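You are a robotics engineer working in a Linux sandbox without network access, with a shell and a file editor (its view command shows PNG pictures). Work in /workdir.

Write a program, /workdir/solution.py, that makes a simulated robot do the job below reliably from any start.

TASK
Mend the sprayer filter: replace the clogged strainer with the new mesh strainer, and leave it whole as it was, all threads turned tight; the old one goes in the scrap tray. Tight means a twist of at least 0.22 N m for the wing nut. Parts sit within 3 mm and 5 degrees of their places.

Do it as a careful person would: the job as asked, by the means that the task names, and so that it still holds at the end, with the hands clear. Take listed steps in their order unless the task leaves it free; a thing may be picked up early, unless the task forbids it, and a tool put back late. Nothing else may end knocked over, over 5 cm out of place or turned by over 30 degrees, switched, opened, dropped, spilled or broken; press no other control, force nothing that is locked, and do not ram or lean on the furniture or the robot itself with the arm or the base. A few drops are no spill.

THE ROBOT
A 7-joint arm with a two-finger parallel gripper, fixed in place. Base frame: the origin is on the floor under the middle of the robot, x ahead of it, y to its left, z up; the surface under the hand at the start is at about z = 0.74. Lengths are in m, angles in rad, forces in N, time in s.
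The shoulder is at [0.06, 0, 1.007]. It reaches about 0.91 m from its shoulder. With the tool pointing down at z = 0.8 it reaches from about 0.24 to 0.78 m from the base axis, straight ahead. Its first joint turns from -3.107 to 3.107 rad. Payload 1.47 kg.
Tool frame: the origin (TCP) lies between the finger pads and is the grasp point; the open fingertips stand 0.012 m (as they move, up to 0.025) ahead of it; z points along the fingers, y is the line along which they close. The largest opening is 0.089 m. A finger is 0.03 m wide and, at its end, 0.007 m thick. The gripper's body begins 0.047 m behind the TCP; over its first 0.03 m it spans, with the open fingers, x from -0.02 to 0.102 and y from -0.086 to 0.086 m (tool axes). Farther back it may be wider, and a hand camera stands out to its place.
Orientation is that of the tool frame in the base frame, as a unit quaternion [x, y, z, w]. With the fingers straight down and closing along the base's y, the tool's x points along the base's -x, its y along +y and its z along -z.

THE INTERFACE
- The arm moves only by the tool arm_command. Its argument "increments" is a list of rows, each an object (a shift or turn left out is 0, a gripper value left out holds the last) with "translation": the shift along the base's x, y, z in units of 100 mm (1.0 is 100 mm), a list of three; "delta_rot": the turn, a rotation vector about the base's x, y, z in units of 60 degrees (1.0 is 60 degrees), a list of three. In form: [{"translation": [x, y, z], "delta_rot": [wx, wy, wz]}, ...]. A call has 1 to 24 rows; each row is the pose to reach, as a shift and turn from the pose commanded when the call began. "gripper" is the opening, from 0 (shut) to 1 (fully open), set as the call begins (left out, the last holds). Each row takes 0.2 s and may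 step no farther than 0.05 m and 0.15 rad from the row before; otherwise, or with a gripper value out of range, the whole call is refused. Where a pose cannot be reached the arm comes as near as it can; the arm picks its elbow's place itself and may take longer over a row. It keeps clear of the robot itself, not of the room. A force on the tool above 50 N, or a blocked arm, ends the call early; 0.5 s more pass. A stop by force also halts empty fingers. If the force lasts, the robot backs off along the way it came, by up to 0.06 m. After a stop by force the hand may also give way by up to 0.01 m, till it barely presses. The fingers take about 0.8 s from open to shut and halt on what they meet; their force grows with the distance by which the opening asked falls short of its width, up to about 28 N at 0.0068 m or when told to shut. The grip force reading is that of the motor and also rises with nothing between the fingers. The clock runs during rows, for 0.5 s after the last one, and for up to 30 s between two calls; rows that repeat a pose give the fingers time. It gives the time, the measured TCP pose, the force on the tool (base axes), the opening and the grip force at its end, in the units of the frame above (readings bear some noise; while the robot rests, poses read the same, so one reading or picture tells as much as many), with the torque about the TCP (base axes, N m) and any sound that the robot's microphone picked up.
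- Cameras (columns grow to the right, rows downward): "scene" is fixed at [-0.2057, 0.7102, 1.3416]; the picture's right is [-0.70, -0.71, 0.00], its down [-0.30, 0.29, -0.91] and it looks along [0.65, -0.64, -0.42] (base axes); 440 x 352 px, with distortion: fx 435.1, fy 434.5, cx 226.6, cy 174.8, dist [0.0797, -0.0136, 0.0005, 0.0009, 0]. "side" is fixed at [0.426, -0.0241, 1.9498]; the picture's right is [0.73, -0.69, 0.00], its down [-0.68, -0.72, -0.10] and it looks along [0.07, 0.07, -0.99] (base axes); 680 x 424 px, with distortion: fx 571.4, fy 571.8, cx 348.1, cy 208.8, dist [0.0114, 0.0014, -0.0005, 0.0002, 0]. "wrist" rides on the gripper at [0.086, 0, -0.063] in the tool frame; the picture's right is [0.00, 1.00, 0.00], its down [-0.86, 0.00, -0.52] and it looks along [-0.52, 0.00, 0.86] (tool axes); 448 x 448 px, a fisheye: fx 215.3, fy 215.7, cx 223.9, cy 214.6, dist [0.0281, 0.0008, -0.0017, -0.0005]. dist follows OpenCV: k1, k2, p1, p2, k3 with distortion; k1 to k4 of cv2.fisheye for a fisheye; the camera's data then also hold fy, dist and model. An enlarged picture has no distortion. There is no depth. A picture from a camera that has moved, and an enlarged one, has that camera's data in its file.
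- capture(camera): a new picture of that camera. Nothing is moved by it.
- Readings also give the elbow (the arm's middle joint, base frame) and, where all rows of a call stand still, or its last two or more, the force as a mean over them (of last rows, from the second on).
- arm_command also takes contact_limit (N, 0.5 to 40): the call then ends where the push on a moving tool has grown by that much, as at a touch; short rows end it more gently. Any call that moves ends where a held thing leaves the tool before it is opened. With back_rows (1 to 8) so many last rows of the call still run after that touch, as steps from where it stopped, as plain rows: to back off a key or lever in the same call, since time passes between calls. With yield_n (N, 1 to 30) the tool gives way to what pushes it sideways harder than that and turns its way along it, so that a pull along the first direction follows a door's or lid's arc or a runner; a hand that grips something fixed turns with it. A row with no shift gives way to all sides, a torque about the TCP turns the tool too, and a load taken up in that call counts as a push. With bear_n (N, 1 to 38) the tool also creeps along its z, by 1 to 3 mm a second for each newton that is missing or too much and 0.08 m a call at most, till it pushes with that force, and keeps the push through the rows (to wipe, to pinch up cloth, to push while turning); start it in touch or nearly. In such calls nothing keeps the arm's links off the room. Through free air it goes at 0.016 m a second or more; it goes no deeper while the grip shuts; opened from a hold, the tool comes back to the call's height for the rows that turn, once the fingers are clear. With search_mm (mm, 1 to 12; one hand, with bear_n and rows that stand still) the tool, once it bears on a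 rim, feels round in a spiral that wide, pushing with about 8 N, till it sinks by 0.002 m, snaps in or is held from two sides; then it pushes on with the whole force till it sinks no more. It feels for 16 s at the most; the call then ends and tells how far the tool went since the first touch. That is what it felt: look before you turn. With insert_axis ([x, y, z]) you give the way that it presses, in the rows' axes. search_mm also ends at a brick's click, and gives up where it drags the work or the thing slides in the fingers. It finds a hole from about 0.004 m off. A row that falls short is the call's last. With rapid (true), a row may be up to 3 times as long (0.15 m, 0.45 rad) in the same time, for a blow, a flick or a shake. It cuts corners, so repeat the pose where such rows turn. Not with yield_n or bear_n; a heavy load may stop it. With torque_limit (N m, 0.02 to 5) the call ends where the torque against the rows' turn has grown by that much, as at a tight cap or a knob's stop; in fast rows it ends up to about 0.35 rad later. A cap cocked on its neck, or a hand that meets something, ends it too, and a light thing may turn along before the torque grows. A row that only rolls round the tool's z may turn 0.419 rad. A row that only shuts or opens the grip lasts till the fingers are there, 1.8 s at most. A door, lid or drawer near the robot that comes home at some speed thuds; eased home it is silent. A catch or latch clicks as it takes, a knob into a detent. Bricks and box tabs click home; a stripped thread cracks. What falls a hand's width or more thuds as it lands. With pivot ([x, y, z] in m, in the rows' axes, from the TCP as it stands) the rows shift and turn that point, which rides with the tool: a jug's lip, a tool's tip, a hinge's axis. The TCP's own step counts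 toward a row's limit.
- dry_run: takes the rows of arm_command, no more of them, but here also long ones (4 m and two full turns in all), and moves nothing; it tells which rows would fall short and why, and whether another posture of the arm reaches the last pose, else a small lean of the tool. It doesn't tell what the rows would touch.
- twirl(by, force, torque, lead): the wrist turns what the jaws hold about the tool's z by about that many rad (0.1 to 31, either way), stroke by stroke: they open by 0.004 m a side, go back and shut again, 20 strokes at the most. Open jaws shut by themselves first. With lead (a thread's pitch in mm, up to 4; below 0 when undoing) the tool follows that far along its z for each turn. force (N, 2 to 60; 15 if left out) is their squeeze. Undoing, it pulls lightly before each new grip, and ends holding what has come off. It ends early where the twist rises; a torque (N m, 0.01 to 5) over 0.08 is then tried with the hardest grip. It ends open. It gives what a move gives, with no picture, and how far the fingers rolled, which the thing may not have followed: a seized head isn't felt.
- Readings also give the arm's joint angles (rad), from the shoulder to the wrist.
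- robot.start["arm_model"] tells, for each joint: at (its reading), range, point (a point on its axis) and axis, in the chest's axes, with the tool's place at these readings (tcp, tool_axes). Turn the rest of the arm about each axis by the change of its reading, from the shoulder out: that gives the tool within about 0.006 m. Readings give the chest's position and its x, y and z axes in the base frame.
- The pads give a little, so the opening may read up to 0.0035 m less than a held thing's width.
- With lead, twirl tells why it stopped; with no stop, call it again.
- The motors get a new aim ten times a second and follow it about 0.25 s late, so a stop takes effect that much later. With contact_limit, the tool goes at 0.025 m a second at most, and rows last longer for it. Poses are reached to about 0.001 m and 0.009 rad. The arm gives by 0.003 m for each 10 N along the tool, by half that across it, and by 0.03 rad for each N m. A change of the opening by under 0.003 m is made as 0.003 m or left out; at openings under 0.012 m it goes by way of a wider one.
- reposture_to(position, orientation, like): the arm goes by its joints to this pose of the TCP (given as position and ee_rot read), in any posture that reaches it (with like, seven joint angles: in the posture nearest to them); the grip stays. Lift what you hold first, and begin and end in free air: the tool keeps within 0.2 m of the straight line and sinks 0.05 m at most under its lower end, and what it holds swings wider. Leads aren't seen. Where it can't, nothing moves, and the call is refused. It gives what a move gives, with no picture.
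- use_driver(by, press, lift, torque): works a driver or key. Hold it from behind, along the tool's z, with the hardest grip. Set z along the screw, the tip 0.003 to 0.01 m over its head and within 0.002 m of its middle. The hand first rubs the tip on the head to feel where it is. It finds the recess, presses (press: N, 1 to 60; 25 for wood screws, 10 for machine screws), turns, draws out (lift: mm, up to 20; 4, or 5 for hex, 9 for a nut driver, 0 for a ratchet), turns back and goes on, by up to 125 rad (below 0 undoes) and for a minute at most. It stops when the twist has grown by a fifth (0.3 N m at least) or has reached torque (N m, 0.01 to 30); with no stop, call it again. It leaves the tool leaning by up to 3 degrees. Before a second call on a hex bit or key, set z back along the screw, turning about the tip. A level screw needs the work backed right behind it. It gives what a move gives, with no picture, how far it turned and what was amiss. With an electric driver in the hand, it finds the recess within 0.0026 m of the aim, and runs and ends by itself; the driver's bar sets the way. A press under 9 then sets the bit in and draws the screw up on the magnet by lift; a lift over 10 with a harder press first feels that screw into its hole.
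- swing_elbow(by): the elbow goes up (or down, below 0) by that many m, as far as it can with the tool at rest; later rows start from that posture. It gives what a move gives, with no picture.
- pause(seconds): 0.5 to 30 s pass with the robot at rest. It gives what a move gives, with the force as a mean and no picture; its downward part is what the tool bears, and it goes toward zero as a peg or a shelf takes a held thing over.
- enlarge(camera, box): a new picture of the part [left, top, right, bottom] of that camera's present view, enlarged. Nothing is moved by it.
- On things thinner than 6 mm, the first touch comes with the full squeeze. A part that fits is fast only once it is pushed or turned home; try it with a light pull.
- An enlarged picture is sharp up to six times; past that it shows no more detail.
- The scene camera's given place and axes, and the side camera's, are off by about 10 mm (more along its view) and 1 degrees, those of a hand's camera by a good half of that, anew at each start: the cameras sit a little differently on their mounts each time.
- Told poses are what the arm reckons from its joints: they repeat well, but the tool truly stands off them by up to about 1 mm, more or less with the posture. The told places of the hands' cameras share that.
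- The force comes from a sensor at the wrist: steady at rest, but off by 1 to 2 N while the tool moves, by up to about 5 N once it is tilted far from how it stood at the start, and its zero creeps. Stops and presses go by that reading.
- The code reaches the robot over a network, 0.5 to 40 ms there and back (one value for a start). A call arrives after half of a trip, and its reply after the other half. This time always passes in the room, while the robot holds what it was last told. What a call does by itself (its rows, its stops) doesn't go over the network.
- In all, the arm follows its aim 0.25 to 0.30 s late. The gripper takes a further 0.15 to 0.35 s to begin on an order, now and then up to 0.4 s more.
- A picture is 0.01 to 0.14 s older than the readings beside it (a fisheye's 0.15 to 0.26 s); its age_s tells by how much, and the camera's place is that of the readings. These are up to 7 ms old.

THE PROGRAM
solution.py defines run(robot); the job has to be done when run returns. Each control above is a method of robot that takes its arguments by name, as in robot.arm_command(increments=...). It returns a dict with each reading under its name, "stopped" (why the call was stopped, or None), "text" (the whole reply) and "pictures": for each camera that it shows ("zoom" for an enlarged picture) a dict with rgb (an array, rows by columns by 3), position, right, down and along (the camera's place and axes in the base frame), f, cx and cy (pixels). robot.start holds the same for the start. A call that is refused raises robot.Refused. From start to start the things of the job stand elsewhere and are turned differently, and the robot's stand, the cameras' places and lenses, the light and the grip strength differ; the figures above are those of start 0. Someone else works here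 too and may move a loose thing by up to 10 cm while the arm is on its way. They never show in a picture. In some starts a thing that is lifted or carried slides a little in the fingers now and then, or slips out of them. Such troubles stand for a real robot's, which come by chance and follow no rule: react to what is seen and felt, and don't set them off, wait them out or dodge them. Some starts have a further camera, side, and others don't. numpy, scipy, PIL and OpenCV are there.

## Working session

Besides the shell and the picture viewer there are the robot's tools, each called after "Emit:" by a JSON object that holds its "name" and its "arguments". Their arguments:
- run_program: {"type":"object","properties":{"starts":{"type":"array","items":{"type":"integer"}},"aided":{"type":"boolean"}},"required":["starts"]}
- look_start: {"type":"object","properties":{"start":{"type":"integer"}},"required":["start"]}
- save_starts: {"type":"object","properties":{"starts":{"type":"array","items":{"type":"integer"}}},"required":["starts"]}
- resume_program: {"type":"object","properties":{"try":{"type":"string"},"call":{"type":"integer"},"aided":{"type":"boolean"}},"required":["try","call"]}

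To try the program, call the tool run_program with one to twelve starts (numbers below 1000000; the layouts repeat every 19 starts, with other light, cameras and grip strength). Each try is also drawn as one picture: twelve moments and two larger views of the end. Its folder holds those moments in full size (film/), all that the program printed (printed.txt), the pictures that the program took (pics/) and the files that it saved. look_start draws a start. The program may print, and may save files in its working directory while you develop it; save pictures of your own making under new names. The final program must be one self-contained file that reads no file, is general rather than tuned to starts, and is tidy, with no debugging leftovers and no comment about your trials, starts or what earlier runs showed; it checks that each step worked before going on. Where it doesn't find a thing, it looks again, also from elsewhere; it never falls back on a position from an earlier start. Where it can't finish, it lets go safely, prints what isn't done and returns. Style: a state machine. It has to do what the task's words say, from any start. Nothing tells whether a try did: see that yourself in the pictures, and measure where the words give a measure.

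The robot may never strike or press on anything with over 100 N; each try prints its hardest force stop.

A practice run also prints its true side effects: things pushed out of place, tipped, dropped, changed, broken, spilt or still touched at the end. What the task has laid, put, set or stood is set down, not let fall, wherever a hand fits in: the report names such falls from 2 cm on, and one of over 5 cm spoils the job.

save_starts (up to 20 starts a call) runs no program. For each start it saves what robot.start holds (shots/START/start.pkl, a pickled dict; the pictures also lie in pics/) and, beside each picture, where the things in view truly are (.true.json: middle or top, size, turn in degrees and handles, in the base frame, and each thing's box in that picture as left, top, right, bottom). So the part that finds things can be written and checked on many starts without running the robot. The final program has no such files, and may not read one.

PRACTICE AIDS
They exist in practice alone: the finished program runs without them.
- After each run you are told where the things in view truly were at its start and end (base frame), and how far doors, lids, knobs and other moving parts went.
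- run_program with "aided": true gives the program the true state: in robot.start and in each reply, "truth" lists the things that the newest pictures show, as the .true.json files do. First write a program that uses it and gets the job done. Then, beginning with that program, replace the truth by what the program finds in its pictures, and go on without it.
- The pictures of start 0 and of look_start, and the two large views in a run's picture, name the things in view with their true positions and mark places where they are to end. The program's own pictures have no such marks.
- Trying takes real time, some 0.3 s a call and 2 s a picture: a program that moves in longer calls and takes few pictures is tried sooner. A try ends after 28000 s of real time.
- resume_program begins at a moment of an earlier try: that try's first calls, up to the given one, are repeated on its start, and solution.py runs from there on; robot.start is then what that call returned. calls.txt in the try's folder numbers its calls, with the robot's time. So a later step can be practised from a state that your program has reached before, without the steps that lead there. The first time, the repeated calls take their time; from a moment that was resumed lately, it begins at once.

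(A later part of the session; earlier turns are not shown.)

```bash
cd /workdir && cat src/60_job.py
```

```text
# ---------------------------------------------------------------- the job

PITCH = 1.25 * MM
THREAD_TOP = 173.5 * MM
TIGHT = 0.38
NUT_OPENING = 0.05
NUT_HOLD = Pose(UP * WING_NUT.top.along, FINGERS_DOWN)
SURVEY_VIEWS = [(0.36, 0, 1.2, 2.7), (0.45, 0.6, 1.2, 2.2), (0.58, 0.45, 1.12, 0.9),
                (0.5, 0, 1.2, 0), (0.58, -0.45, 1.12, -0.9), (0.45, -0.6, 1.2, -2.2)]
CALIBRATION_VIEWS = [(0.04, -0.7), (0.04, 2.3), (-0.04, 3.8), (-0.04, 0.8)]
MOUNT_FREEDOM = [0.006] * 3 + [0.01] * 3
LOOKING_HEIGHT = 0.31

State = enum.Enum("State", "SURVEY CALIBRATE MAP CHOOSE UNSCREW PICK PARK SCRAP FIT RUN_DOWN TIGHTEN "
                           "RECOVER SEEK INSPECT GIVE_UP LEAVE DONE")


class Job:
    """The state machine. Each state is the method of its name, and returns the next state.

    part is the part in work and errand the state that it is bound for. While it is carried, hold is its
    pose in the tool frame, and square tells that it sits there truly enough to be fitted.
    """

    def __init__(self, robot):
        self.arm = Arm(robot)
        self.scene = Scene()
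        self.part = self.errand = self.hold = None
        self.square = self.tight = False
        self.reason = None
        self.tries = collections.Counter()

    @property
    def hand(self):
        return Hand(self.arm.aim, self.hold, self.arm.width)

    def run(self):
        state = State.SURVEY
        while state is not State.DONE:
            try:
                state = getattr(self, state.name.lower())()
            except (Slipped, Surprise, Stuck, self.arm.robot.Refused) as trouble:
                state = self.after(state, trouble)

    def after(self, state, trouble):
        """The state that deals with a trouble met in another."""
        if self.reason:
            return State.LEAVE if state is State.GIVE_UP else State.DONE
        if isinstance(trouble, (Slipped, Surprise)):
            return State.RECOVER if isinstance(trouble, Slipped) else State.SEEK
        self.reason = str(trouble)
        return State.GIVE_UP

    def attempt(self, step, limit):
        """Counts a try at a step with the present part."""
        self.tries[step, self.part] += 1
        if self.tries[step, self.part] > limit:
            raise Stuck(f"could not {step} the {self.part.kind.name}")

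    # ---- getting to know the bench

    def survey(self):
        """Finds the filter and takes pictures of the table from all round it."""
        arm = self.arm
        under = np.array([*arm.pose.p[:2], TABLE])
        view = arm.view(arm.lens)
        arm.calibration.wood = table_colour(view, under)
        fit = search(FILTER, [view], TABLE, around(under, 1.5))
        arm.unwind(tool_pose(at_polar(0.4, azimuth(under), 1.2), azimuth(under)))
        for angle in (0, 0.7, -0.7, 1.4, -1.4):
            if fit is None:
                arm.follow(arc(arm.aim, tool_pose(at_polar(0.4, angle, 1.2), angle + 2.7)))
                fit = search(FILTER, [arm.photo()], TABLE, around(under, 1.5))
        if fit is None:
            raise Stuck("the filter is nowhere to be seen")
        views = self.scene.survey = self.tour(azimuth(fit.pose.p))
        fit = fit_shape(CLOSED_FILTER, fit.pose, views, [0.01, 0.01, 0, 0, 0, 0.03], (12, 8, 5, 3), MOUNT_FREEDOM)
        arm.calibration.mount = fit.mount
        self.scene.place_filter(fit.pose)
        return State.CALIBRATE

    def tour(self, angle):
        views = []
        for radius, aside, z, swing in SURVEY_VIEWS:
            self.travel(tool_pose(at_polar(radius, angle + aside, z), angle + aside + swing))
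            views.append(self.arm.photo())
        return views

    def calibrate(self):
        """Fits the filter's pose and the camera's mount together, and feels the filter's height."""
        arm, scene = self.arm, self.scene
        base = scene.base
        arm.follow(arc(arm.aim, tool_pose(base([0, 0, 0.33]), base.yaw - 0.7)))
        views = list(scene.survey)
        for x, heading in CALIBRATION_VIEWS:
            arm.follow(arc(arm.aim, tool_pose(base([x, 0, 0.295]), base.yaw + heading)))
            views.append(arm.close_up(base(CLOSED_FILTER.corners), 1.05))
        freedom = [0.004, 0.004, 0.002, 0, 0, 0.02]
        fit = fit_shape(CLOSED_FILTER, base, views, freedom, (16, 8, 5, 3), MOUNT_FREEDOM)
        arm.calibration.mount = fit.mount
        arm.follow(arc(arm.aim, tool_pose(fit.pose([0, 0, 0.27]), fit.pose.yaw)))
        gap = self.touch(fit.pose(UP * BAR_TOP), fit.pose.yaw)
        arm.shift(0.04 * UP)
        if abs(gap) > 6 * MM:
            raise Stuck("the filter's top is not where it shows")
        freedom[2] = 0
        base = fit.pose.shifted(gap * UP)
        fit = fit_shape(CLOSED_FILTER, base, views, freedom, (6, 4, 3), MOUNT_FREEDOM)
        arm.calibration.mount = fit.mount
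        scene.place_filter(fit.pose)
        return State.MAP

    def map(self):
        """Finds the new strainer and the tray, and maps what else stands on the table."""
        scene = self.scene
        remoteness = around(scene.base.p, 1.0)
        for thing in (scene.new, scene.tray):
            fit = search(thing.kind, scene.survey, scene.level, remoteness)
            for aside in (0.5, -0.5):
                if fit is None:
                    self.arm.move(Pose([*self.arm.aim.p[:2], 1.12], self.arm.aim.R))
                    fit = search(thing.kind, self.tour(azimuth(scene.base.p) + aside), scene.level, remoteness)
            if fit is None:
                raise Stuck(f"the {thing.kind.name} is nowhere to be seen")
            thing.pose = fit.pose
        for thing in scene.loose:
            thing.home = thing.middle
        scene.bench = Bench(scene.base.p)
        scene.bench.carve(scene.survey, scene.shapes(tray=TRAY))
        return State.CHOOSE

    # ---- choosing the next errand

    def choose(self):
        """Goes on with the part in hand, or else takes the next one; what is in its way comes off first."""
        scene = self.scene
        if any(thing.lost for thing in scene.loose):
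            return State.SEEK
        if self.hold:
            return State.PARK if self.errand is State.FIT and not self.square else self.errand
        missing = [part for part in scene.assembly if not part.seated] if scene.scrapped else [scene.old]
        if not missing:
            return State.INSPECT if self.tight else State.TIGHTEN
        wanted = next(filter(scene.cramped, missing), missing[0])
        self.part = scene.in_the_way(wanted) or wanted
        self.errand = State.SCRAP if self.part is scene.old else State.FIT if self.part is missing[0] else State.PARK
        return State.UNSCREW if scene.on_stud(self.part) else State.PICK

    # ---- moves and looks that several states share

    def travel(self, goal, opening=None):
        """Goes to a tool pose over everything on the way, opening the fingers meanwhile; low down it feels its way."""
        arm, scene = self.arm, self.scene
        if scene.bench is None:
            arm.follow(arc(arm.aim, goal))
            return
        widest = max(arm.width, opening or 0)
        leaning = max(lean_of(arm.aim), lean_of(goal)) > 0.3
        points = np.vstack([hand_points(0), hand_points(widest / 2), hand_points(widest, leaning)])
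        if self.hold:
            points = np.vstack([points, self.hold(self.part.kind.shape.points[::6])])
        way = scene.route(arm.aim, goal, points, CARRYING_HEIGHT if self.hold else HEADROOM)
        high = [tool(points)[:, 2].min() > scene.level + HEADROOM - 0.01 for tool in way]
        cut = max((number + 1 for number in np.flatnonzero(high)), default=0)
        options = {} if opening is None else {"gripper": opening / FULL_OPENING}
        if not (arm.follow(way[:cut], **options) and arm.follow(way[cut:], contact_limit=8, **options)):
            self.balk(goal)

    def balk(self, pose):
        """Lifts the hand off something unforeseen, and shuns the pose that led to it."""
        self.scene.balked.append(pose)
        self.arm.shift(0.04 * UP, 0.01)
        raise Surprise

    def overhead(self, point, swing):
        """The tool pose for looking down on a point."""
        position = at_polar(np.clip(radius_of(point), 0.3, 0.6), azimuth(point), self.scene.level + LOOKING_HEIGHT)
        return tool_pose(position, azimuth(point) + swing)

    def look_round(self, point, look):
        """Pictures of a place from three sides."""
        views = []
        for swing in np.copysign(2.1, swing_of(self.arm.aim)) * np.array([1, 0, -1]):
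            self.travel(self.overhead(point, swing))
            views.append(look())
        return views

    def touch(self, point, heading):
        """Brings the shut fingers down on a point from above; tells how much higher they met something."""
        arm = self.arm
        if arm.width > 2 * MM:
            arm.grip(0)
        goal = tool_pose(point + UP * fingertip(0), heading)
        if arm.move(goal.shifted(0.008 * UP), 0.005, contact_limit=4):
            arm.move(goal.shifted(-0.008 * UP), 0.002, contact_limit=3)
        return arm.pose.p[2] - goal.p[2]

    def press_home(self, part, heading):
        """Feels the top of a part that was just fitted, pressing ever harder while it stands high."""
        top = part.pose(UP * part.kind.height)
        gap = self.touch(top, heading)
        for depth in (5 * MM, 8 * MM, 11 * MM):
            if 0.8 * MM < gap < 7 * MM:
                self.arm.shift(-(gap + depth) * UP, 0.002)
                self.arm.shift((gap + depth + 0.005) * UP)
                gap = self.touch(top, heading)
        self.arm.shift(0.03 * UP)
        return abs(gap) < 1.6 * MM

    def sight(self, thing):
        """Takes a close look at a thing where it should be, and corrects its place."""
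        kind, covers = thing.kind, self.scene.shapes(without=thing)
        view = self.arm.close_up(thing.corners, 1.5)
        pose = aligned(kind, thing.pose, view, 1.6)
        fit, free = (refine(kind, pose, [view], 3 * MM, loose, covers) for loose in (False, True))
        if self.scene.on_stud(thing) or (free.quality > fit.quality + 0.1 and thing is not self.scene.tray):
            fit = free
        examined, thing.examined = thing.examined, False
        if fit.quality > SEEN:
            self.scene.place(thing, fit.pose)
        elif not examined:
            thing.lost = True
            raise Surprise

    def check_hold(self):
        """Looks at how the part sits in the fingers; tells whether it has shifted there."""
        kind, arm = self.part.kind, self.arm
        slid = self.hold.shifted(0.012 * UP)
        view = arm.close_up(arm.pose(np.vstack([self.hold(kind.shape.corners), slid(kind.shape.corners)])), 1.4)
        fit = in_hand(kind, self.hold, view.seen_from(arm.pose))
        shift = fit.pose(self.hold.inverse()(PADS)) - PADS
        swing = angle_between(fit.pose.R[:, 2], self.hold.R[:, 2])
        shifted = fit.quality > SEEN and (np.linalg.norm(shift) > 4 * MM or swing > 0.09)
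        if shifted:
            self.hold, self.square = fit.pose, False
        elif kind is WING_NUT:
            self.hold = Pose(self.hold.p, self.hold.R @ about_z((self.hold.inverse() @ fit.pose).yaw))
        return shifted

    def let_go(self, pose, seated):
        """Opens the fingers and draws them clear of the part, which stays at the pose."""
        part, arm = self.part, self.arm
        arm.grip(arm.width + 0.014)
        part.pose, part.seated, self.hold = pose, seated, None
        arm.move(part.hover(arm.aim), 0.012)

    def set_down(self, goal, level):
        """Lowers the held part to a tool pose, at which it should meet a level top, and lets it go there.

        If the top keeps coming at another height, it is the hold that is amiss: then the part is let go all
        the same, and looked for afterwards.
        """
        arm, part, kind = self.arm, self.part, self.part.kind
        self.travel(goal.shifted(0.045 * UP))
        if self.check_hold():
            return
        if arm.move(goal.shifted(0.006 * UP), 0.005, contact_limit=4):
            arm.move(goal.shifted(-0.015 * UP), 0.0015, contact_limit=2.5)
        amiss = abs(arm.pose.p[2] - goal.p[2]) > 6 * MM
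        self.tries["land"] = self.tries["land"] + 1 if amiss else 0
        if 0 < self.tries["land"] < 3:
            self.balk(goal)
        pose = arm.pose @ self.hold
        self.let_go(kind.settled(pose, 0 if pose.tilt < kind.steady + 0.1 else kind.nearest_tilt(pose), level), False)
        part.lost = amiss

    # ---- carrying parts

    def planned_grasp(self):
        grasp = self.scene.grasp(self.part, to_stand=self.errand is not State.SCRAP)
        if grasp is None:
            raise Stuck(f"the hand cannot get at the {self.part.kind.name}")
        return grasp

    def pick(self):
        """Looks at the part, takes it and lifts it."""
        arm, scene, part = self.arm, self.scene, self.part
        self.attempt("pick up", 16)
        grasp = self.planned_grasp()
        self.travel(grasp.hover, grasp.opening)
        self.sight(part)
        grasp = self.planned_grasp()
        if apart(arm.aim, grasp.hover, 0.01, 0.3) or abs(arm.width - grasp.opening) > 3 * MM:
            self.travel(grasp.hover, grasp.opening)
        arm.settle(grasp.hover)
        arm.move(grasp.tool, 0.004, contact_limit=5)
        missed = grasp.tool.inverse()(arm.pose.p) * [1, 0, 1]
        if missed[2] > (-3 if grasp.grip else -6) * MM:
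            arm.grip(0)
            if grasp.took(arm.width):
                return self.lift(grasp.hold().shifted(-missed), grasp.square)
            arm.grip(grasp.opening)
        arm.move(grasp.hover, 0.012)
        scene.balked.append(grasp.hover)
        part.lost = True
        return State.SEEK

    def lift(self, hold, square):
        """Lifts the gripped part off the table, or clear of the studs."""
        arm, scene, part = self.arm, self.scene, self.part
        rise = scene.level + CLEAR_OF_STUDS - part.corners[:, 2].min() if scene.on_filter(part) else 0.02
        self.hold, self.square, arm.load = hold, square, arm.width
        part.pose, part.seated = None, False
        arm.shift(rise * UP, 0.01)
        self.check_hold()
        return State.CHOOSE

    def park(self):
        """Puts the held part on the table, upright if the hold allows."""
        self.attempt("put down", 12)
        goal = self.scene.parking(self.part, self.hand)
        if goal is None:
            raise Stuck(f"there is no room for the {self.part.kind.name}")
        self.set_down(goal, self.scene.level)
        return State.CHOOSE

    def scrap(self):
        """Looks at the tray and puts the old strainer in."""
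        scene = self.scene
        self.attempt("scrap", 8)
        self.travel(self.overhead(scene.tray.middle, 0))
        self.sight(scene.tray)
        goal = scene.scrapping(self.hand)
        if goal is None:
            raise Stuck("the tray is out of reach")
        self.set_down(goal, scene.level + 4 * MM)
        return State.CHOOSE

    def fit(self):
        """Puts the held part on the filter, and feels that it is home."""
        arm, scene, part = self.arm, self.scene, self.part
        self.attempt("fit", 6)
        is_nut = part in scene.nuts
        seat = scene.base @ part.seat
        heading = scene.base.yaw + math.pi * (is_nut or math.cos(self.hold.yaw) < 0)
        seat = seat @ Pose(R=about_z(heading - (seat @ self.hold.inverse()).yaw))
        if is_nut:
            seat = seat.shifted(UP * (THREAD_TOP - part.seat.p[2]))
        goal = seat @ self.hold.inverse()
        foot = seat.p[2] - scene.level
        clear, mouth = (goal.shifted(UP * (height - foot)) for height in (CLEAR_OF_STUDS, part.mouth + 4 * MM))
        self.travel(clear)
        if self.check_hold():
            return State.CHOOSE
        arm.settle(clear.shifted(-0.012 * UP))
        if arm.move(mouth, 0.005, contact_limit=5):
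            arm.settle(mouth)
        if not self.insert(goal, 2 * MM if is_nut else 5.8 * MM):
            arm.move(Pose([*arm.aim.p[:2], clear.p[2]], arm.aim.R), 0.01)
            self.square = False
        elif is_nut:
            return State.RUN_DOWN
        else:
            self.let_go(seat, seated=True)
            part.seated = self.press_home(part, heading)
            part.lost = not part.seated
        return State.CHOOSE

    def insert(self, goal, slack):
        """Lowers the held part to within slack of its seat; where it catches, goes the way that it is pushed."""
        arm = self.arm
        arm.rest()
        free, aside = arm.force, np.zeros(3)
        for count in range(16):
            arm.move(goal.shifted(aside - 4 * MM * UP), 0.002, contact_limit=3)
            height = arm.pose.p[2]
            if height < goal.p[2] + 1.5 * MM:
                return True
            arm.shift(-2.5 * MM * UP)
            arm.rest()
            push = (arm.force - free) * [1, 1, 0]
            if arm.pose.p[2] < height - 1.2 * MM:
                aside += push / 6000
                continue
            if height < goal.p[2] + slack:
                arm.shift(2 * MM * UP)
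                return True
            spiral = about_z(2.4 * count) @ [0.8 * MM * math.sqrt(count + 1), 0, 0]
            aside = aside + 0.9 * MM * unit(push) if np.linalg.norm(push) > 1.5 else spiral
            arm.move(Pose([*arm.aim.p[:2], height + 3 * MM], arm.aim.R))
            arm.move(Pose([*(goal.p + aside)[:2], height + 3 * MM], goal.R))
        return False

    # ---- the wing nuts

    def nut_grasp(self, nut, way):
        """The tool pose along a nut's wings that leaves the wrist room to turn it that way (1 undoes)."""
        stud = self.scene.stud_near(nut.pose.p)
        swing = wrap(way * (nut.pose.yaw - azimuth(stud)) + math.pi / 2 - 0.45, math.pi) - math.pi / 2 + 0.45
        return tool_pose([*stud[:2], nut.pose.p[2] + WING_NUT.top.along], azimuth(stud) + way * swing)

    def reach_nut(self, nut, way):
        """Looks at a nut on its stud and brings the open fingers round it."""
        self.travel(nut.hover(self.nut_grasp(nut, way)), NUT_OPENING)
        self.sight(nut)
        grasp = self.nut_grasp(nut, way)
        self.arm.follow(arc(self.arm.aim, nut.hover(grasp)))
        self.arm.move(grasp, 0.004, contact_limit=5)

    def leave_nut(self, nut):
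        self.arm.grip(NUT_OPENING)
        self.arm.move(nut.hover(self.arm.aim))

    def grip_nut(self, nut, way):
        """Rolls the open fingers back along the nut's wings and shuts them."""
        arm = self.arm
        grasp = self.nut_grasp(nut, way)
        angle = swing_of(grasp) - swing_of(arm.aim)
        if abs(angle) > 0.05:
            arm.roll(angle)
        arm.settle(grasp)
        arm.grip(0)
        if abs(arm.width - WING_NUT.top.width) > 3 * MM:
            self.leave_nut(nut)
            nut.lost = True
            raise Surprise

    def turn_nut(self, nut, angle, **options):
        """Turns the gripped nut along its thread, anticlockwise above zero."""
        before = swing_of(self.arm.pose)
        done = self.arm.roll(angle, angle * PITCH / (2 * math.pi), **options)
        turned = swing_of(self.arm.pose) - before
        nut.pose = Pose(nut.pose.p + UP * turned * PITCH / (2 * math.pi), about_z(self.arm.pose.yaw))
        return done

    def comes_off(self):
        """Whether the gripped nut follows a light pull."""
        arm = self.arm
        height = arm.pose.p[2]
        arm.shift(4 * MM * UP)
        if arm.pose.p[2] > height + 2.6 * MM:
            return True
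        arm.shift(-4 * MM * UP)
        return False

    def unscrew(self):
        """Undoes the nut by half turns till it comes off."""
        arm, nut = self.arm, self.part
        self.attempt("undo", 5)
        self.tight = False
        for stroke in range(24):
            if stroke < 2:
                self.reach_nut(nut, 1)
            self.grip_nut(nut, 1)
            self.turn_nut(nut, math.pi / 2 - swing_of(arm.aim))
            if nut.pose.p[2] > self.scene.level + THREAD_TOP - 2 * MM and self.comes_off():
                return self.lift(NUT_HOLD, True)
            arm.grip(NUT_OPENING)
        return State.UNSCREW

    def run_down(self):
        """Screws the nut that was just put on down to a little over its seat, and tries that it has taken."""
        arm, nut = self.arm, self.part
        nut.pose = Pose(self.scene.base(nut.seat.p * [1, 1, 0] + UP * THREAD_TOP), about_z(arm.pose.yaw))
        nut.seated, self.hold, arm.load = True, None, None
        for stroke in range(11):
            if stroke:
                arm.grip(NUT_OPENING)
                self.grip_nut(nut, -1)
            self.turn_nut(nut, -math.pi / 2 - swing_of(arm.aim), torque_limit=0.25)
            if stroke == 3 and self.comes_off():
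                return self.lift(NUT_HOLD, False)
        self.leave_nut(nut)
        return State.CHOOSE

    def tighten(self):
        """Turns the nuts by turns, so that the bar stays level, till both hold the twist down on the bar."""
        scene = self.scene
        self.part, held = scene.nuts[0], 0
        self.attempt("tighten", 5)
        for nut in scene.nuts * 16:
            held = held + 1 if self.tighten_nut(nut) else 0
            if held == 3:
                break
        for nut in scene.nuts:
            nut.seated = nut.pose.p[2] < scene.level + BAR_TOP + 3 * MM
        self.tight = held == 3
        return State.CHOOSE

    def tighten_nut(self, nut):
        """One stroke of half a turn at most; tells whether it ended at the full twist."""
        arm = self.arm
        self.reach_nut(nut, -1)
        arm.rest()
        idle = arm.torque[2]
        self.grip_nut(nut, -1)
        twist = 0.0
        if not self.turn_nut(nut, max(-math.pi, -1.6 - swing_of(arm.aim)), step=0.14, torque_limit=0.1):
            while twist < TIGHT and swing_of(arm.aim) > -2.7:
                self.turn_nut(nut, -0.07 if twist < 0.28 else -0.04)
                twist = arm.torque[2] - idle
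        self.leave_nut(nut)
        return twist >= TIGHT

    # ---- troubles

    def recover(self):
        """After a slip: goes on if the fingers still hold the part, or else counts it as lost."""
        arm, part = self.arm, self.part
        arm.grip(0)
        if arm.width > 2.5 * MM:
            arm.load, self.square = arm.width, False
            self.check_hold()
        else:
            part.pose, part.lost, self.hold = arm.pose @ self.hold, True, None
        return State.CHOOSE

    def seek(self):
        """Looks from all sides for what is lost, and for anything else round there that has moved."""
        arm, scene = self.arm, self.scene
        self.tries["seek"] += 1
        if self.tries["seek"] > 24:
            raise Stuck("things keep turning up out of place")
        lost = next((thing for thing in scene.loose if thing.lost), None)
        centre = lost.middle if lost else arm.pose.p
        if arm.flipped:
            arm.unwind(self.overhead(arm.pose.p, 0).shifted(0.07 * UP))
        views = self.look_round(centre, arm.photo)
        scene.bench.carve(views)
        if lost:
            self.find(lost, views)
        for thing in scene.loose:
            near = thing.pose and np.linalg.norm((thing.middle - centre)[:2]) < 0.3
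            if near and thing is not lost and not thing.lost and not scene.shows(thing, views):
                fit = scene.locate(thing, views, 0.2)
                if not (fit and self.confirm(thing, fit.pose)) and thing.seated:
                    thing.lost = not self.confirm(thing, thing.pose)
        return State.CHOOSE

    def find(self, thing, views):
        """Makes sure of a lost thing's place: by the pictures at hand, else by tours of the whole table."""
        scene = self.scene
        for within, point in ((0.45, None), (1.5, scene.base.p), (1.5, thing.middle)):
            views, refuted = views if point is None else self.tour(azimuth(point)), []
            while len(refuted) < 3 and (fit := scene.locate(thing, views, within, refuted)):
                if self.confirm(thing, fit.pose):
                    return
                refuted.append(fit.pose(thing.kind.middle))
        raise Stuck(f"the {thing.kind.name} is nowhere to be seen")

    def confirm(self, thing, pose):
        """Takes close-ups of a place; if the thing is there, notes how it rests."""
        kind, scene = thing.kind, self.scene
        close_up = functools.partial(self.arm.close_up, pose(kind.shape.corners), 1.8)
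        fit = examine(kind, pose, self.look_round(pose(kind.middle), close_up), scene.shapes(without=thing))
        thing.examined = fit.quality > SEEN and scene.possible(thing, fit.pose)
        if thing.examined:
            scene.place(thing, fit.pose)
        return thing.examined

    # ---- the ends

    def inspect(self):
        """Sees that the old strainer is still in the tray, and leaves the hand high over it."""
        scene = self.scene
        self.travel(self.overhead(scene.tray.middle, 0))
        self.sight(scene.tray)
        self.sight(scene.old)
        if not scene.scrapped:
            return State.CHOOSE
        print("The filter is mended.")
        return State.DONE

    def give_up(self):
        """Tells what is left undone, and puts down what is held."""
        scene = self.scene
        undone = [] if scene.scrapped else ["the clogged strainer is not in the tray"]
        undone += [f"the {part.kind.name} is not in its place" for part in scene.assembly if not part.seated]
        undone += [] if self.tight else ["the wing nuts are not tightened"]
        print(f"Not done, because {self.reason}: {'; '.join(undone) or 'the last look is missing'}.")
        for _ in range(3):
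            goal = self.hold and scene.parking(self.part, self.hand)
            if goal:
                self.set_down(goal, scene.level)
        return State.LEAVE

    def leave(self):
        """Lets go, only once what is still held bears on something, and lifts the hand."""
        arm = self.arm
        arm.load = None
        if self.hold:
            arm.shift((self.scene.level - arm.aim.p[2]) * UP, 0.005, contact_limit=4)
        arm.grip(arm.width + 0.014)
        arm.shift(max(TABLE + LOOKING_HEIGHT - arm.aim.p[2], 0) * UP)
        return State.DONE


def run(robot):
    Job(robot).run()
```

```bash
cd /workdir && cat src/50_bench.py src/55_scene.py
```

```text
# ---------------------------------------------------------------- room on the bench


def hand_points(opening, leaning=False):
    """Points along the edges of the whole hand in the tool frame; a leaning hand brings the wrist low too."""
    shapes = [finger_shape(round(opening, 3)), HAND_BODY, *[WRIST_JOINTS] * leaning]
    return np.vstack([points for shape in shapes for points in (shape.corners, shape.points[::2])])


def disc(radius):
    return cv2.getStructuringElement(cv2.MORPH_ELLIPSE, (2 * radius + 1, 2 * radius + 1))


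class Bench:
    """A map of the table: where it is bare, and how high whatever else stands on it may reach."""

    CELL, COUNT = 6 * MM, 220
    MARGINS = (0, 1, 2, 3, 4, 6, 8)
    OVERHANG = 0.07

    def __init__(self, centre):
        self.level = centre[2]
        self.origin = centre[:2] - self.CELL * self.COUNT / 2
        steps = np.arange(self.COUNT) * self.CELL
        self.spots = self.origin + np.stack(np.meshgrid(steps, steps, indexing="ij"), axis=-1)
        self.heights = self.level + np.arange(0, 0.29, 0.012)
        self.filled = np.ones((len(self.heights), self.COUNT, self.COUNT), bool)
        self.sightings = np.zeros((self.COUNT, self.COUNT), int)
        self.bare = self.top = self.inland = self.fixed = None

    def carve(self, views, known=()):
        """Carves away the space through which the table shows; the known (shape, pose) are left out."""
        table = np.dstack([self.spots, np.full(self.sightings.shape, self.level)])
        for view in views:
            free = self.free_depth(view, known)
            self.sightings += self.seen_through(view, free, table)
            layers, rows, columns = np.nonzero(self.filled)
            points = np.column_stack([self.spots[rows, columns], self.heights[layers]])
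            self.filled[layers, rows, columns] = ~self.seen_through(view, free, points)
        labels, _ = ndimage.label(ndimage.binary_opening(self.sightings >= 2, iterations=2))
        self.bare = labels == np.bincount(labels[labels > 0]).argmax()
        self.top = cv2.fillConvexPoly(np.zeros(self.bare.shape, np.uint8),
                                      cv2.convexHull(cv2.findNonZero(self.bare.astype(np.uint8))), 1) > 0
        self.inland = ndimage.distance_transform_edt(self.top) * self.CELL
        feet = np.zeros_like(self.filled)
        feet[0] = ndimage.binary_opening(self.filled[0] & (self.inland > 0.03))
        beside = ndimage.distance_transform_edt(~feet[0]) * self.CELL < self.OVERHANG
        standing = ndimage.binary_propagation(feet, np.ones((3, 3, 3)), self.filled & beside)
        tops = (standing * self.heights[:, None, None]).max(axis=0) + 0.012
        flat = np.where(self.bare, 0, self.level + 0.01)
        self.fixed = np.where(ndimage.binary_opening(standing.any(axis=0)), tops, flat).astype(np.float32)

    @staticmethod
    def free_depth(view, known):
        depth = np.where(ndimage.binary_opening(view.colours["wood"], np.ones((3, 3))), np.inf, 0)
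        for shape, pose in known:
            far = np.linalg.norm(pose(shape.corners) - view.camera.p, axis=1).max() + 0.015
            patch = view.silhouette(shape, pose, 4) & view.unobstructed
            depth[patch] = np.maximum(depth[patch], far)
        return depth

    @staticmethod
    def seen_through(view, free, points):
        pixels = view.project(points)
        return view.inside(pixels) & (np.linalg.norm(points - view.camera.p, axis=-1) < free[view.cells(pixels)])

    def cells(self, points):
        whole = np.clip(np.rint((np.asarray(points)[..., :2] - self.origin) / self.CELL), 0, self.COUNT - 1).astype(int)
        return whole[..., 0], whole[..., 1]

    def relief(self, things):
        """The heights of everything with the given (shape, pose) added, spread by each of the margins."""
        heights = self.fixed.copy()
        for shape, pose in things:
            for solid in shape.solids:
                corners = pose(solid.corners)
                outline = cv2.convexHull(np.column_stack(self.cells(corners)[::-1]).astype(np.int32))
                heights = np.maximum(heights, cv2.fillConvexPoly(np.zeros_like(heights), outline, corners[:, 2].max()))
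        return np.array([cv2.dilate(heights, disc(margin)) for margin in self.MARGINS])

    def clearance(self, relief, points):
        """How far the nearest of each set of points keeps from the relief; below zero if it dips in."""
        rows, columns = self.cells(points)
        gaps = points[..., 2] - relief[:, rows, columns]
        margins = np.reshape(self.MARGINS, (-1, *[1] * rows.ndim)) * self.CELL
        return np.minimum(gaps, margins).max(axis=0).min(axis=-1)

    def route(self, relief, start, goal, points, headroom):
        """Tool poses from start to goal that lift the given points (tool frame) over everything between."""
        way = [start, *arc(start, goal)]
        floor = np.maximum(relief[4], self.level)
        rises = [max(0, (floor[self.cells(tool(points))] - tool(points)[:, 2]).max() + 0.018) for tool in way]
        cruise = max(tool.p[2] + rise for tool, rise in zip(way, rises))
        if np.linalg.norm((goal.p - start.p)[:2]) > 0.03:
            cruise = max(cruise, self.level + headroom - (points @ goal.R[2]).min())
        lifted = [tool.shifted(UP * (cruise - tool.p[2])) for tool in way]
        for number, tool in enumerate(way):
            while lifted[number].p[2] > tool.p[2] and not in_reach(lifted[number], spare=0.004):
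                lifted[number] = lifted[number].shifted(-0.004 * UP)
        poses = line(start, lifted[0])
        for tool in [lifted[0], *lifted[1:], lifted[-1]]:
            poses += line(poses[-1], tool, 0.045)
        return poses + line(poses[-1], goal)
# ---------------------------------------------------------------- what is where

TABLE = 0.74
CLEAR_OF_STUDS = STUD_TOP + 0.02
HEADROOM, CARRYING_HEIGHT = 0.125, 0.04
SLANT = 0.87
HEADINGS = np.arange(12) * math.pi / 6

Hand = collections.namedtuple("Hand", "pose hold width")


class Surprise(Exception):
    """Something is not where it was thought to be."""


class Stuck(Exception):
    """A step cannot be done."""


class Thing:
    """Something loose. pose is its last known place, None while it is carried; home is its middle at the start."""

    def __init__(self, kind):
        self.kind, self.pose, self.home = kind, None, None
        self.seated = self.lost = self.examined = False

    @property
    def middle(self):
        return self.pose(self.kind.middle)

    @property
    def corners(self):
        return self.pose(self.kind.shape.corners)

    @property
    def top(self):
        return self.corners[:, 2].max()


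class Part(Thing):
    """A part of the filter: seat is its place in the filter's frame, mouth the height where it begins to go on."""

    def __init__(self, kind, seat, mouth, x=0, seated=True):
        super().__init__(kind)
        self.seat, self.mouth, self.seated = Pose([x * MM, 0, seat * MM]), mouth * MM, seated
        self.storey = self.seat.p[2] + kind.height

    @property
    def upright(self):
        return self.pose.tilt < 0.6

    def hover(self, tool):
        """The pose behind a tool pose at which the fingertips just clear the part."""
        return tool @ Pose(UP * (tool.inverse()(self.corners)[:, 2].min() - 0.045))

    def astride(self, point, depth, heading, pitch):
        """The tool pose with the pads on both sides of a point, reaching so deep under it if they can."""
        tip, heights = fingertip(self.kind.side.width), self.corners[:, 2]
        tool = tool_pose(point, heading, pitch) @ Pose([0.007 * pitch, 0, 0.009 - tip])
        lowest = max(point[2] - depth, heights.max() - 0.043, heights.min() + 2 * MM)
        return tool.shifted(UP * (lowest - tool([[-0.015, 0, tip], [0.015, 0, tip]])[:, 2].min()))

    def top_grasps(self):
        period = math.pi if self.seated else self.kind.period or math.pi / 8
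        return [Grasp(self, self.pose @ Pose(UP * self.kind.top.along, about_z(angle) @ FINGERS_DOWN), self.kind.top)
                for angle in np.arange(0, 2 * math.pi - 1e-6, period)]

    def side_grasps(self, pitch):
        """Grasps across a part that lies or is on its head. A pitched tool points toward its foot."""
        kind, grip = self.kind, self.kind.side
        stations = np.linspace(0.2, 0.8, 5) * kind.height if kind.height > 0.05 and not pitch else [grip.along]
        grasps = []
        for pose in [self.pose, *[self.pose @ kind.reversal] * kind.reversible]:
            heading = pose.yaw if kind is CLAMP_BAR else math.atan2(-pose.R[1, 2], -pose.R[0, 2])
            headings = HEADINGS if pose.tilt > 2.8 else [heading] if pitch else [heading, heading + math.pi]
            grasps += [Grasp(self, self.astride(point, grip.depth, heading, pitch), grip)
                       for point in pose(np.outer(stations, UP)) for heading in headings]
        return grasps

    def slanted_grasps(self):
        """The grasps from which a lying part can be turned toward upright."""
        return [] if self.kind is CLAMP_BAR else self.side_grasps(SLANT)

    def rough_grasps(self):
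        """Grasps from all sides, also leaning and off the part's middle."""
        grasps = []
        for heading in self.side_grasps(0)[0].tool.yaw + np.arange(24) * math.pi / 12:
            ahead = about_z(heading)[:, 0]
            points = self.middle + np.outer([0, -0.25, 0.25], ahead * np.ptp(self.corners @ ahead))
            grasps += [Grasp(self, self.astride(point, 0.013, heading, pitch))
                       for point in points for pitch in (0, -0.45, 0.45, SLANT)]
        return [grasp for grasp in grasps if grasp.span < FULL_OPENING - 8 * MM]


class Grasp:
    """A way to take a part. One without a grip is rough: it only serves to get it out of a tight or far place."""

    def __init__(self, part, tool, grip=None):
        self.part, self.tool, self.grip = part, tool, grip
        self.hover = part.hover(tool)
        self.span = 2 * np.abs(tool.inverse()(part.corners)[:, 1]).max()
        self.opening = min(self.span + 0.014, FULL_OPENING)
        self.off_middle = np.linalg.norm((tool(PADS) - part.middle)[:2])
        self.square = grip is part.kind.top and part.pose.tilt < 0.001

    @property
    def in_reach(self):
        return in_reach(self.tool) and in_reach(self.hover.shifted(0.06 * UP * (lean_of(self.tool) > 0.3)), 0)

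    def took(self, width):
        """Whether fingers that shut to this width have the part between them."""
        if self.grip is None:
            return 0.3 * self.span < width < self.span + 4 * MM
        return abs(width - self.grip.width) < (2.5 if self.square else 4) * MM

    def hold(self):
        """The part's pose in the tool frame once the fingers have shut on it."""
        kind, hold = self.part.kind, self.tool.inverse() @ self.part.pose
        if kind.reversible and hold.R[2, 2] > 0:
            hold = hold @ kind.reversal
        return hold.shifted(hold(kind.middle) * [0, -1, 0])


def stance_for(kind, hold, width):
    """The tool's rotation that brings a held part as near to upright as the table lets the hand."""
    hand = np.vstack([hand_points(width, True), hand_points(width + 0.014)])
    corners = hold(kind.shape.corners)
    tilts = [*np.linspace(0, kind.steady, 4), *np.add.outer(kind.tilts[1:], [0, 0.15, 0.3]).flat]
    stances = [righting(FINGERS_DOWN @ hold.R[:, 2], tilt) @ FINGERS_DOWN for tilt in tilts]
    stances = [stance for stance in stances if lean_of(Pose(R=stance)) < 1.06]
    return max(stances, key=lambda stance: min((hand @ stance[2]).min() - (corners @ stance[2]).min(), 1.2 * MM))


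class Scene:
    """The places of the filter, the tray and the parts, and the choice of grips and spots among them.

    survey holds pictures of the table as it was at the start, and balked the tool poses at or from which
    the hand met something unforeseen.
    """

    def __init__(self):
        self.base = self.bench = None
        self.tray = Thing(SCRAP_TRAY)
        self.nuts = [Part(WING_NUT, 166, 182.5, x) for x in (-STUD, STUD)]
        self.stack = [*self.nuts, Part(CLAMP_BAR, 154, 182.5), Part(FILTER_HOUSING, 46, 54),
                      Part(STRAINER_STOPPER, 122, 130)]
        self.old, self.new = Part(CLOGGED_STRAINER, 54, 101), Part(MESH_STRAINER, 54, 101, seated=False)
        self.assembly = [self.new, *self.stack[::-1]]
        self.loose = [*self.stack, self.old, self.new, self.tray]
        self.survey, self.balked = [], []

    @property
    def level(self):
        return self.base.p[2]

    def place_filter(self, base):
        """Takes the filter's pose with its x axis to the right of the way from the shoulder."""
        across = azimuth(base.p) - math.pi / 2
        self.base = Pose(base.p, about_z(across + wrap(base.yaw - across, math.pi)))
        for part in self.loose:
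            if part.seated:
                part.pose = self.base @ part.seat

    def shapes(self, without=None, tray=TRAY_WALLS):
        """The (shape, pose) of all that has a known place."""
        known = [thing for thing in self.loose if thing.pose and not thing.lost and thing is not without]
        return [(BARE_FILTER, self.base), *((tray if thing is self.tray else thing.kind.shape, thing.pose)
                                            for thing in known)]

    def on_filter(self, part):
        return bool((np.abs(self.base.inverse()(part.middle)[:2]) < [0.07, 0.04]).all())

    def cramped(self, part):
        """Whether a part that is off its seat has come to rest on the filter or close by it."""
        return not part.seated and bool((np.abs(self.base.inverse()(part.middle)[:2]) < [0.1, 0.075]).all())

    def stud_near(self, point):
        return self.base([math.copysign(STUD * MM, self.base.inverse()(point)[0]), 0, 0])

    def on_stud(self, part):
        offset = part.pose.p - self.stud_near(part.pose.p)
        return part in self.nuts and np.linalg.norm(offset[:2]) < 5 * MM and 0.1 < offset[2] < STUD_TOP - 2 * MM

    @property
    def scrapped(self):
        if not self.old.pose or self.old.lost:
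            return False
        inside = self.tray.pose.inverse()(self.old.middle)
        return bool((np.abs(inside) < [0.075, 0.055, 0.05]).all())

    # ---- finding things again

    def shows(self, thing, views):
        """Whether the pictures bear out a thing's place, or at least cannot tell against it."""
        covers = self.shapes(without=thing)
        hidden = share_in_sight(thing.kind.shape, thing.pose, views, covers) < 0.5
        return hidden or refine(thing.kind, thing.pose, views, covers=covers).quality > FAINT

    def free_seats(self, thing):
        """The seats for a thing's kind on which no other is known to be."""
        parts = [part for part in (*self.stack, self.old, self.new) if part.kind is thing.kind]
        twins = [part.pose.p for part in parts if part is not thing and part.pose and not part.lost]
        return [seat for seat in (self.base @ part.seat for part in parts) if far_from(seat.p, twins, 0.02)]

    def vacant(self, thing, point):
        """Whether a point is over the part of the table that the hand gets to, and neither in nor at anything else."""
        others = [] if thing is self.tray else self.shapes(without=thing)
        twins = [pose(thing.kind.middle) for shape, pose in others if shape is thing.kind.shape]
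        outside = all(shape.distance(pose.inverse()([point]))[0] > 0 for shape, pose in others)
        return outside and far_from(point, twins) and self.bench.top[self.bench.cells(point)] and radius_of(point) < 0.8

    def possible(self, thing, pose):
        """Whether a thing can be at a pose: on its way onto a seat, or else clear of all the others."""
        offsets = [pose.p - seat.p for seat in self.free_seats(thing) if pose.tilt < 0.3]
        if thing is self.tray or any(np.linalg.norm(off[:2]) < 8 * MM and off[2] > -5 * MM for off in offsets):
            return True
        own = thing.kind.shape, pose
        depths = [max(Shape.sinks_into(*own, *other), Shape.sinks_into(*other, *own)) for other in self.shapes(thing)]
        return self.vacant(thing, pose(thing.kind.middle)) and max(depths) < 7 * MM

    def mirage(self, thing, fit):
        """Whether a fit shows nearly as well in the survey's pictures, though the thing was elsewhere then."""
        homes = [other.home for other in self.loose if other.kind is thing.kind]
        strayed = far_from(fit.pose(thing.kind.middle), homes, 0.03)
        return strayed and refine(thing.kind, fit.pose, self.survey).quality > 0.7 * fit.quality

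    def locate(self, thing, views, within, refuted=()):
        """The best fit of a thing near its last place: on the table, on something, or on its way onto its seat."""
        kind, covers = thing.kind, self.shapes(without=thing)
        tops = self.bench.relief(covers)[3]

        def credible(fit):
            return (fit.quality > FAINT and far_from(fit.pose(kind.middle), refuted)
                    and self.possible(thing, fit.pose) and not self.mirage(thing, fit))

        def remoteness(level, point):
            cell, share = self.bench.cells(point), around(thing.middle, within)(point)
            borne = max(tops[cell], self.level) > level - 0.025
            usable = borne and far_from(point, refuted) and self.vacant(thing, point)
            return share - self.bench.bare[cell] * (share < 1) if usable else 1

        fits = []
        for seat in self.free_seats(thing):
            steps = np.array([-3, 0, 3]) * MM
            shifts = grid(steps, steps, np.arange(0, thing.mouth - thing.seat.p[2] + 0.012, 3 * MM))
            poses = likeliest(kind.shape, spins(kind, seat, 1.6), views, shifts, 2)
            fits += filter(credible, (refine(kind, pose, views, loose=True, covers=covers) for pose in poses))
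        for level in self.level + np.array([0, 0.042, 0.16]):
            fits.append(search(kind, views, level, functools.partial(remoteness, level), credible, covers))
            if any(fit and fit.quality > SURE for fit in fits):
                break
        return best_of(fits)

    def place(self, thing, pose):
        """Takes a fitted pose, the same way round as before, made exact if the thing is seated or on the table."""
        if thing.kind.period and math.cos((thing.pose.inverse() @ pose).yaw) < 0:
            pose = pose @ Pose(R=about_z(math.pi))
        tilt = thing.kind.nearest_tilt(pose)
        resting = thing.kind.settled(pose, tilt, self.level)
        if thing.seated:
            shift = (self.base @ thing.seat).p - pose.p
            slack = 0.012 if thing in self.nuts else 3 * MM
            thing.seated = np.linalg.norm(shift[:2]) < 4 * MM and abs(shift[2]) < slack
        if thing.seated and thing not in self.nuts:
            thing.pose = self.base @ thing.seat
        else:
            thing.pose = resting if thing is self.tray or not apart(pose, resting, 3 * MM, 0.07) else pose
        thing.lost = False

    # ---- choosing grips and spots

    def route(self, start, goal, points, headroom):
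        return self.bench.route(self.bench.relief(self.shapes()), start, goal, points, headroom)

    def room(self, relief, grasp):
        """How much room the open hand has at a grasp and behind it; less where it has met something before."""
        points = hand_points(grasp.opening, lean_of(grasp.tool) > 0.3)
        room = self.bench.clearance(relief, np.vstack([grasp.tool(points), grasp.hover(points)]))
        return min(room, 0.024) - 0.02 * sum(not apart(grasp.hover, other, 5 * MM, 0.2) for other in self.balked)

    def roomy(self, relief, grasps, room):
        """The grasps that are in reach and have at least so much room."""
        return [grasp for grasp in grasps if grasp.in_reach and self.room(relief, grasp) >= room]

    def grasp(self, part, to_stand, least_room=-0.03):
        """The best grasp of a part, if there is one; a lying part is taken aslant if it is to stand and can be."""
        relief = self.bench.relief([] if part.seated else self.shapes(without=part))

        def merit(grasp):
            askew = part.upright and abs(wrap(grasp.tool.yaw - part.pose.yaw, math.pi)) > 0.1
            room = self.room(relief, grasp)
            if grasp.grip is None:
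                return min(room, 0.008) - 0.3 * grasp.off_middle - 0.004 * lean_of(grasp.tool) - 0.1 * grasp.span
            return room - 0.002 * abs(swing_of(grasp.tool)) - 0.008 * askew - 0.15 * grasp.off_middle

        if part.upright:
            grasps = self.roomy(relief, part.top_grasps(), -1 if part.seated else 0)
        else:
            grasps = self.roomy(relief, part.slanted_grasps() if to_stand else [], 0.005)
            grasps = grasps or self.roomy(relief, part.side_grasps(0), 0)
        return max(grasps or self.roomy(relief, part.rough_grasps(), least_room), key=merit, default=None)

    def in_the_way(self, wanted):
        """The topmost part that has to come off the filter before the wanted one can be taken or put on."""
        parts = [part for part in (*self.stack, self.new) if part is not wanted and self.on_filter(part)]
        if not self.cramped(wanted) or self.on_stud(wanted) or self.grasp(wanted, True, least_room=-3 * MM):
            buried = wanted is not self.old or self.on_filter(wanted)
            parts = [part for part in parts if buried and min(part.storey, part.top - self.level) > wanted.storey]
        return max(parts, key=lambda part: part.top, default=None)

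    def landings(self, relief, kind, hand, stances, spots, costs):
        """Tool poses in reach that put a held part on one of the spots, the best first."""
        start, hold, width = hand
        for other in self.balked:
            costs = costs + 0.5 * np.maximum(0.06 - np.linalg.norm((spots - other.p)[:, :2], axis=1), 0)
        options = []
        for stance in stances:
            lean = lean_of(Pose(R=stance))
            points = np.vstack([hand_points(width + 0.022, lean > 0.3), hold(kind.shape.points[::6])])
            for heading in HEADINGS:
                tool = kind.resting(about_z(heading) @ stance @ hold.R, 0) @ hold.inverse()
                room = self.bench.clearance(relief, spots[:, None] + tool(points))
                swings = wrap(tool.yaw - np.arctan2(*(spots - SHOULDER).T[1::-1]))
                turning = np.abs(swings) + np.abs(swings - swing_of(start))
                merits = np.minimum(room, 0.036) - costs - 0.002 * turning - 0.2 * lean
                options += [(merit, tool, spot) for merit, spot in zip(merits, spots)]
        options.sort(key=lambda option: -option[0])
        tools = (tool.shifted(spot) for _, tool, spot in options)
        return (tool for tool in tools if in_reach(tool) and in_reach(tool.shifted(0.06 * UP), 0))

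    def parking(self, part, hand):
        """Where to put a part on the bare table: near the hand, off the edges and away from the other parts.

        One that cannot be stood up from this hold is laid where the hand can come at it aslant.
        """
        bench, kind = self.bench, part.kind
        spots = np.dstack([bench.spots, np.full(bench.bare.shape, self.level)])[::3, ::3]
        inland, near = bench.inland[::3, ::3], np.linalg.norm(spots - self.base.p, axis=2) < 0.42
        chosen = bench.bare[::3, ::3] & (inland > 0.05) & (np.abs(radius_of(spots) - 0.47) < 0.17) & near
        spots, inland = spots[chosen], inland[chosen]
        costs = 0.08 * np.linalg.norm((spots - hand.pose.p)[:, :2], axis=1) + 0.1 * np.maximum(0.15 - inland, 0)
        for other in [*self.stack, self.new]:
            if other.pose and not other.seated:
                gaps = np.linalg.norm((spots - other.middle)[:, :2], axis=1) - kind.size / 2
                costs += 0.4 * np.maximum((0.075 if other is self.new else 0.05) - gaps, 0)
        relief = bench.relief(self.shapes(tray=TRAY))
        laid = copy.copy(part)
        for tool in self.landings(relief, kind, hand, [stance_for(kind, hand.hold, hand.width)], spots, costs):
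            laid.pose = tool @ hand.hold
            stands = laid.pose.tilt < kind.steady + 0.1 or kind is CLAMP_BAR
            handy = stands or self.roomy(relief, laid.slanted_grasps(), 0.016)
            if handy and not self.cramped(laid) and in_reach(tool.shifted(HEADROOM * UP), 0):
                return tool
        return None

    def scrapping(self, hand):
        """Where to put the old strainer in the tray: in its middle, or as near to that as the arm reaches."""
        inner = grid(range(-54, 55, 9), range(-32, 33, 8), [4]) * MM
        costs = 0.2 * np.linalg.norm(inner[:, :2], axis=1)
        kind = self.old.kind
        held = Pose(R=FINGERS_DOWN @ hand.hold.R)
        level = righting(held.R[:, 2], kind.nearest_tilt(held)) @ FINGERS_DOWN
        stances = [about_y(-lean) @ level for lean in (0, 0.06, 0.12, 0.18)]
        relief = self.bench.relief(self.shapes())
        return next(self.landings(relief, kind, hand, stances, self.tray.pose(inner), costs), None)
```

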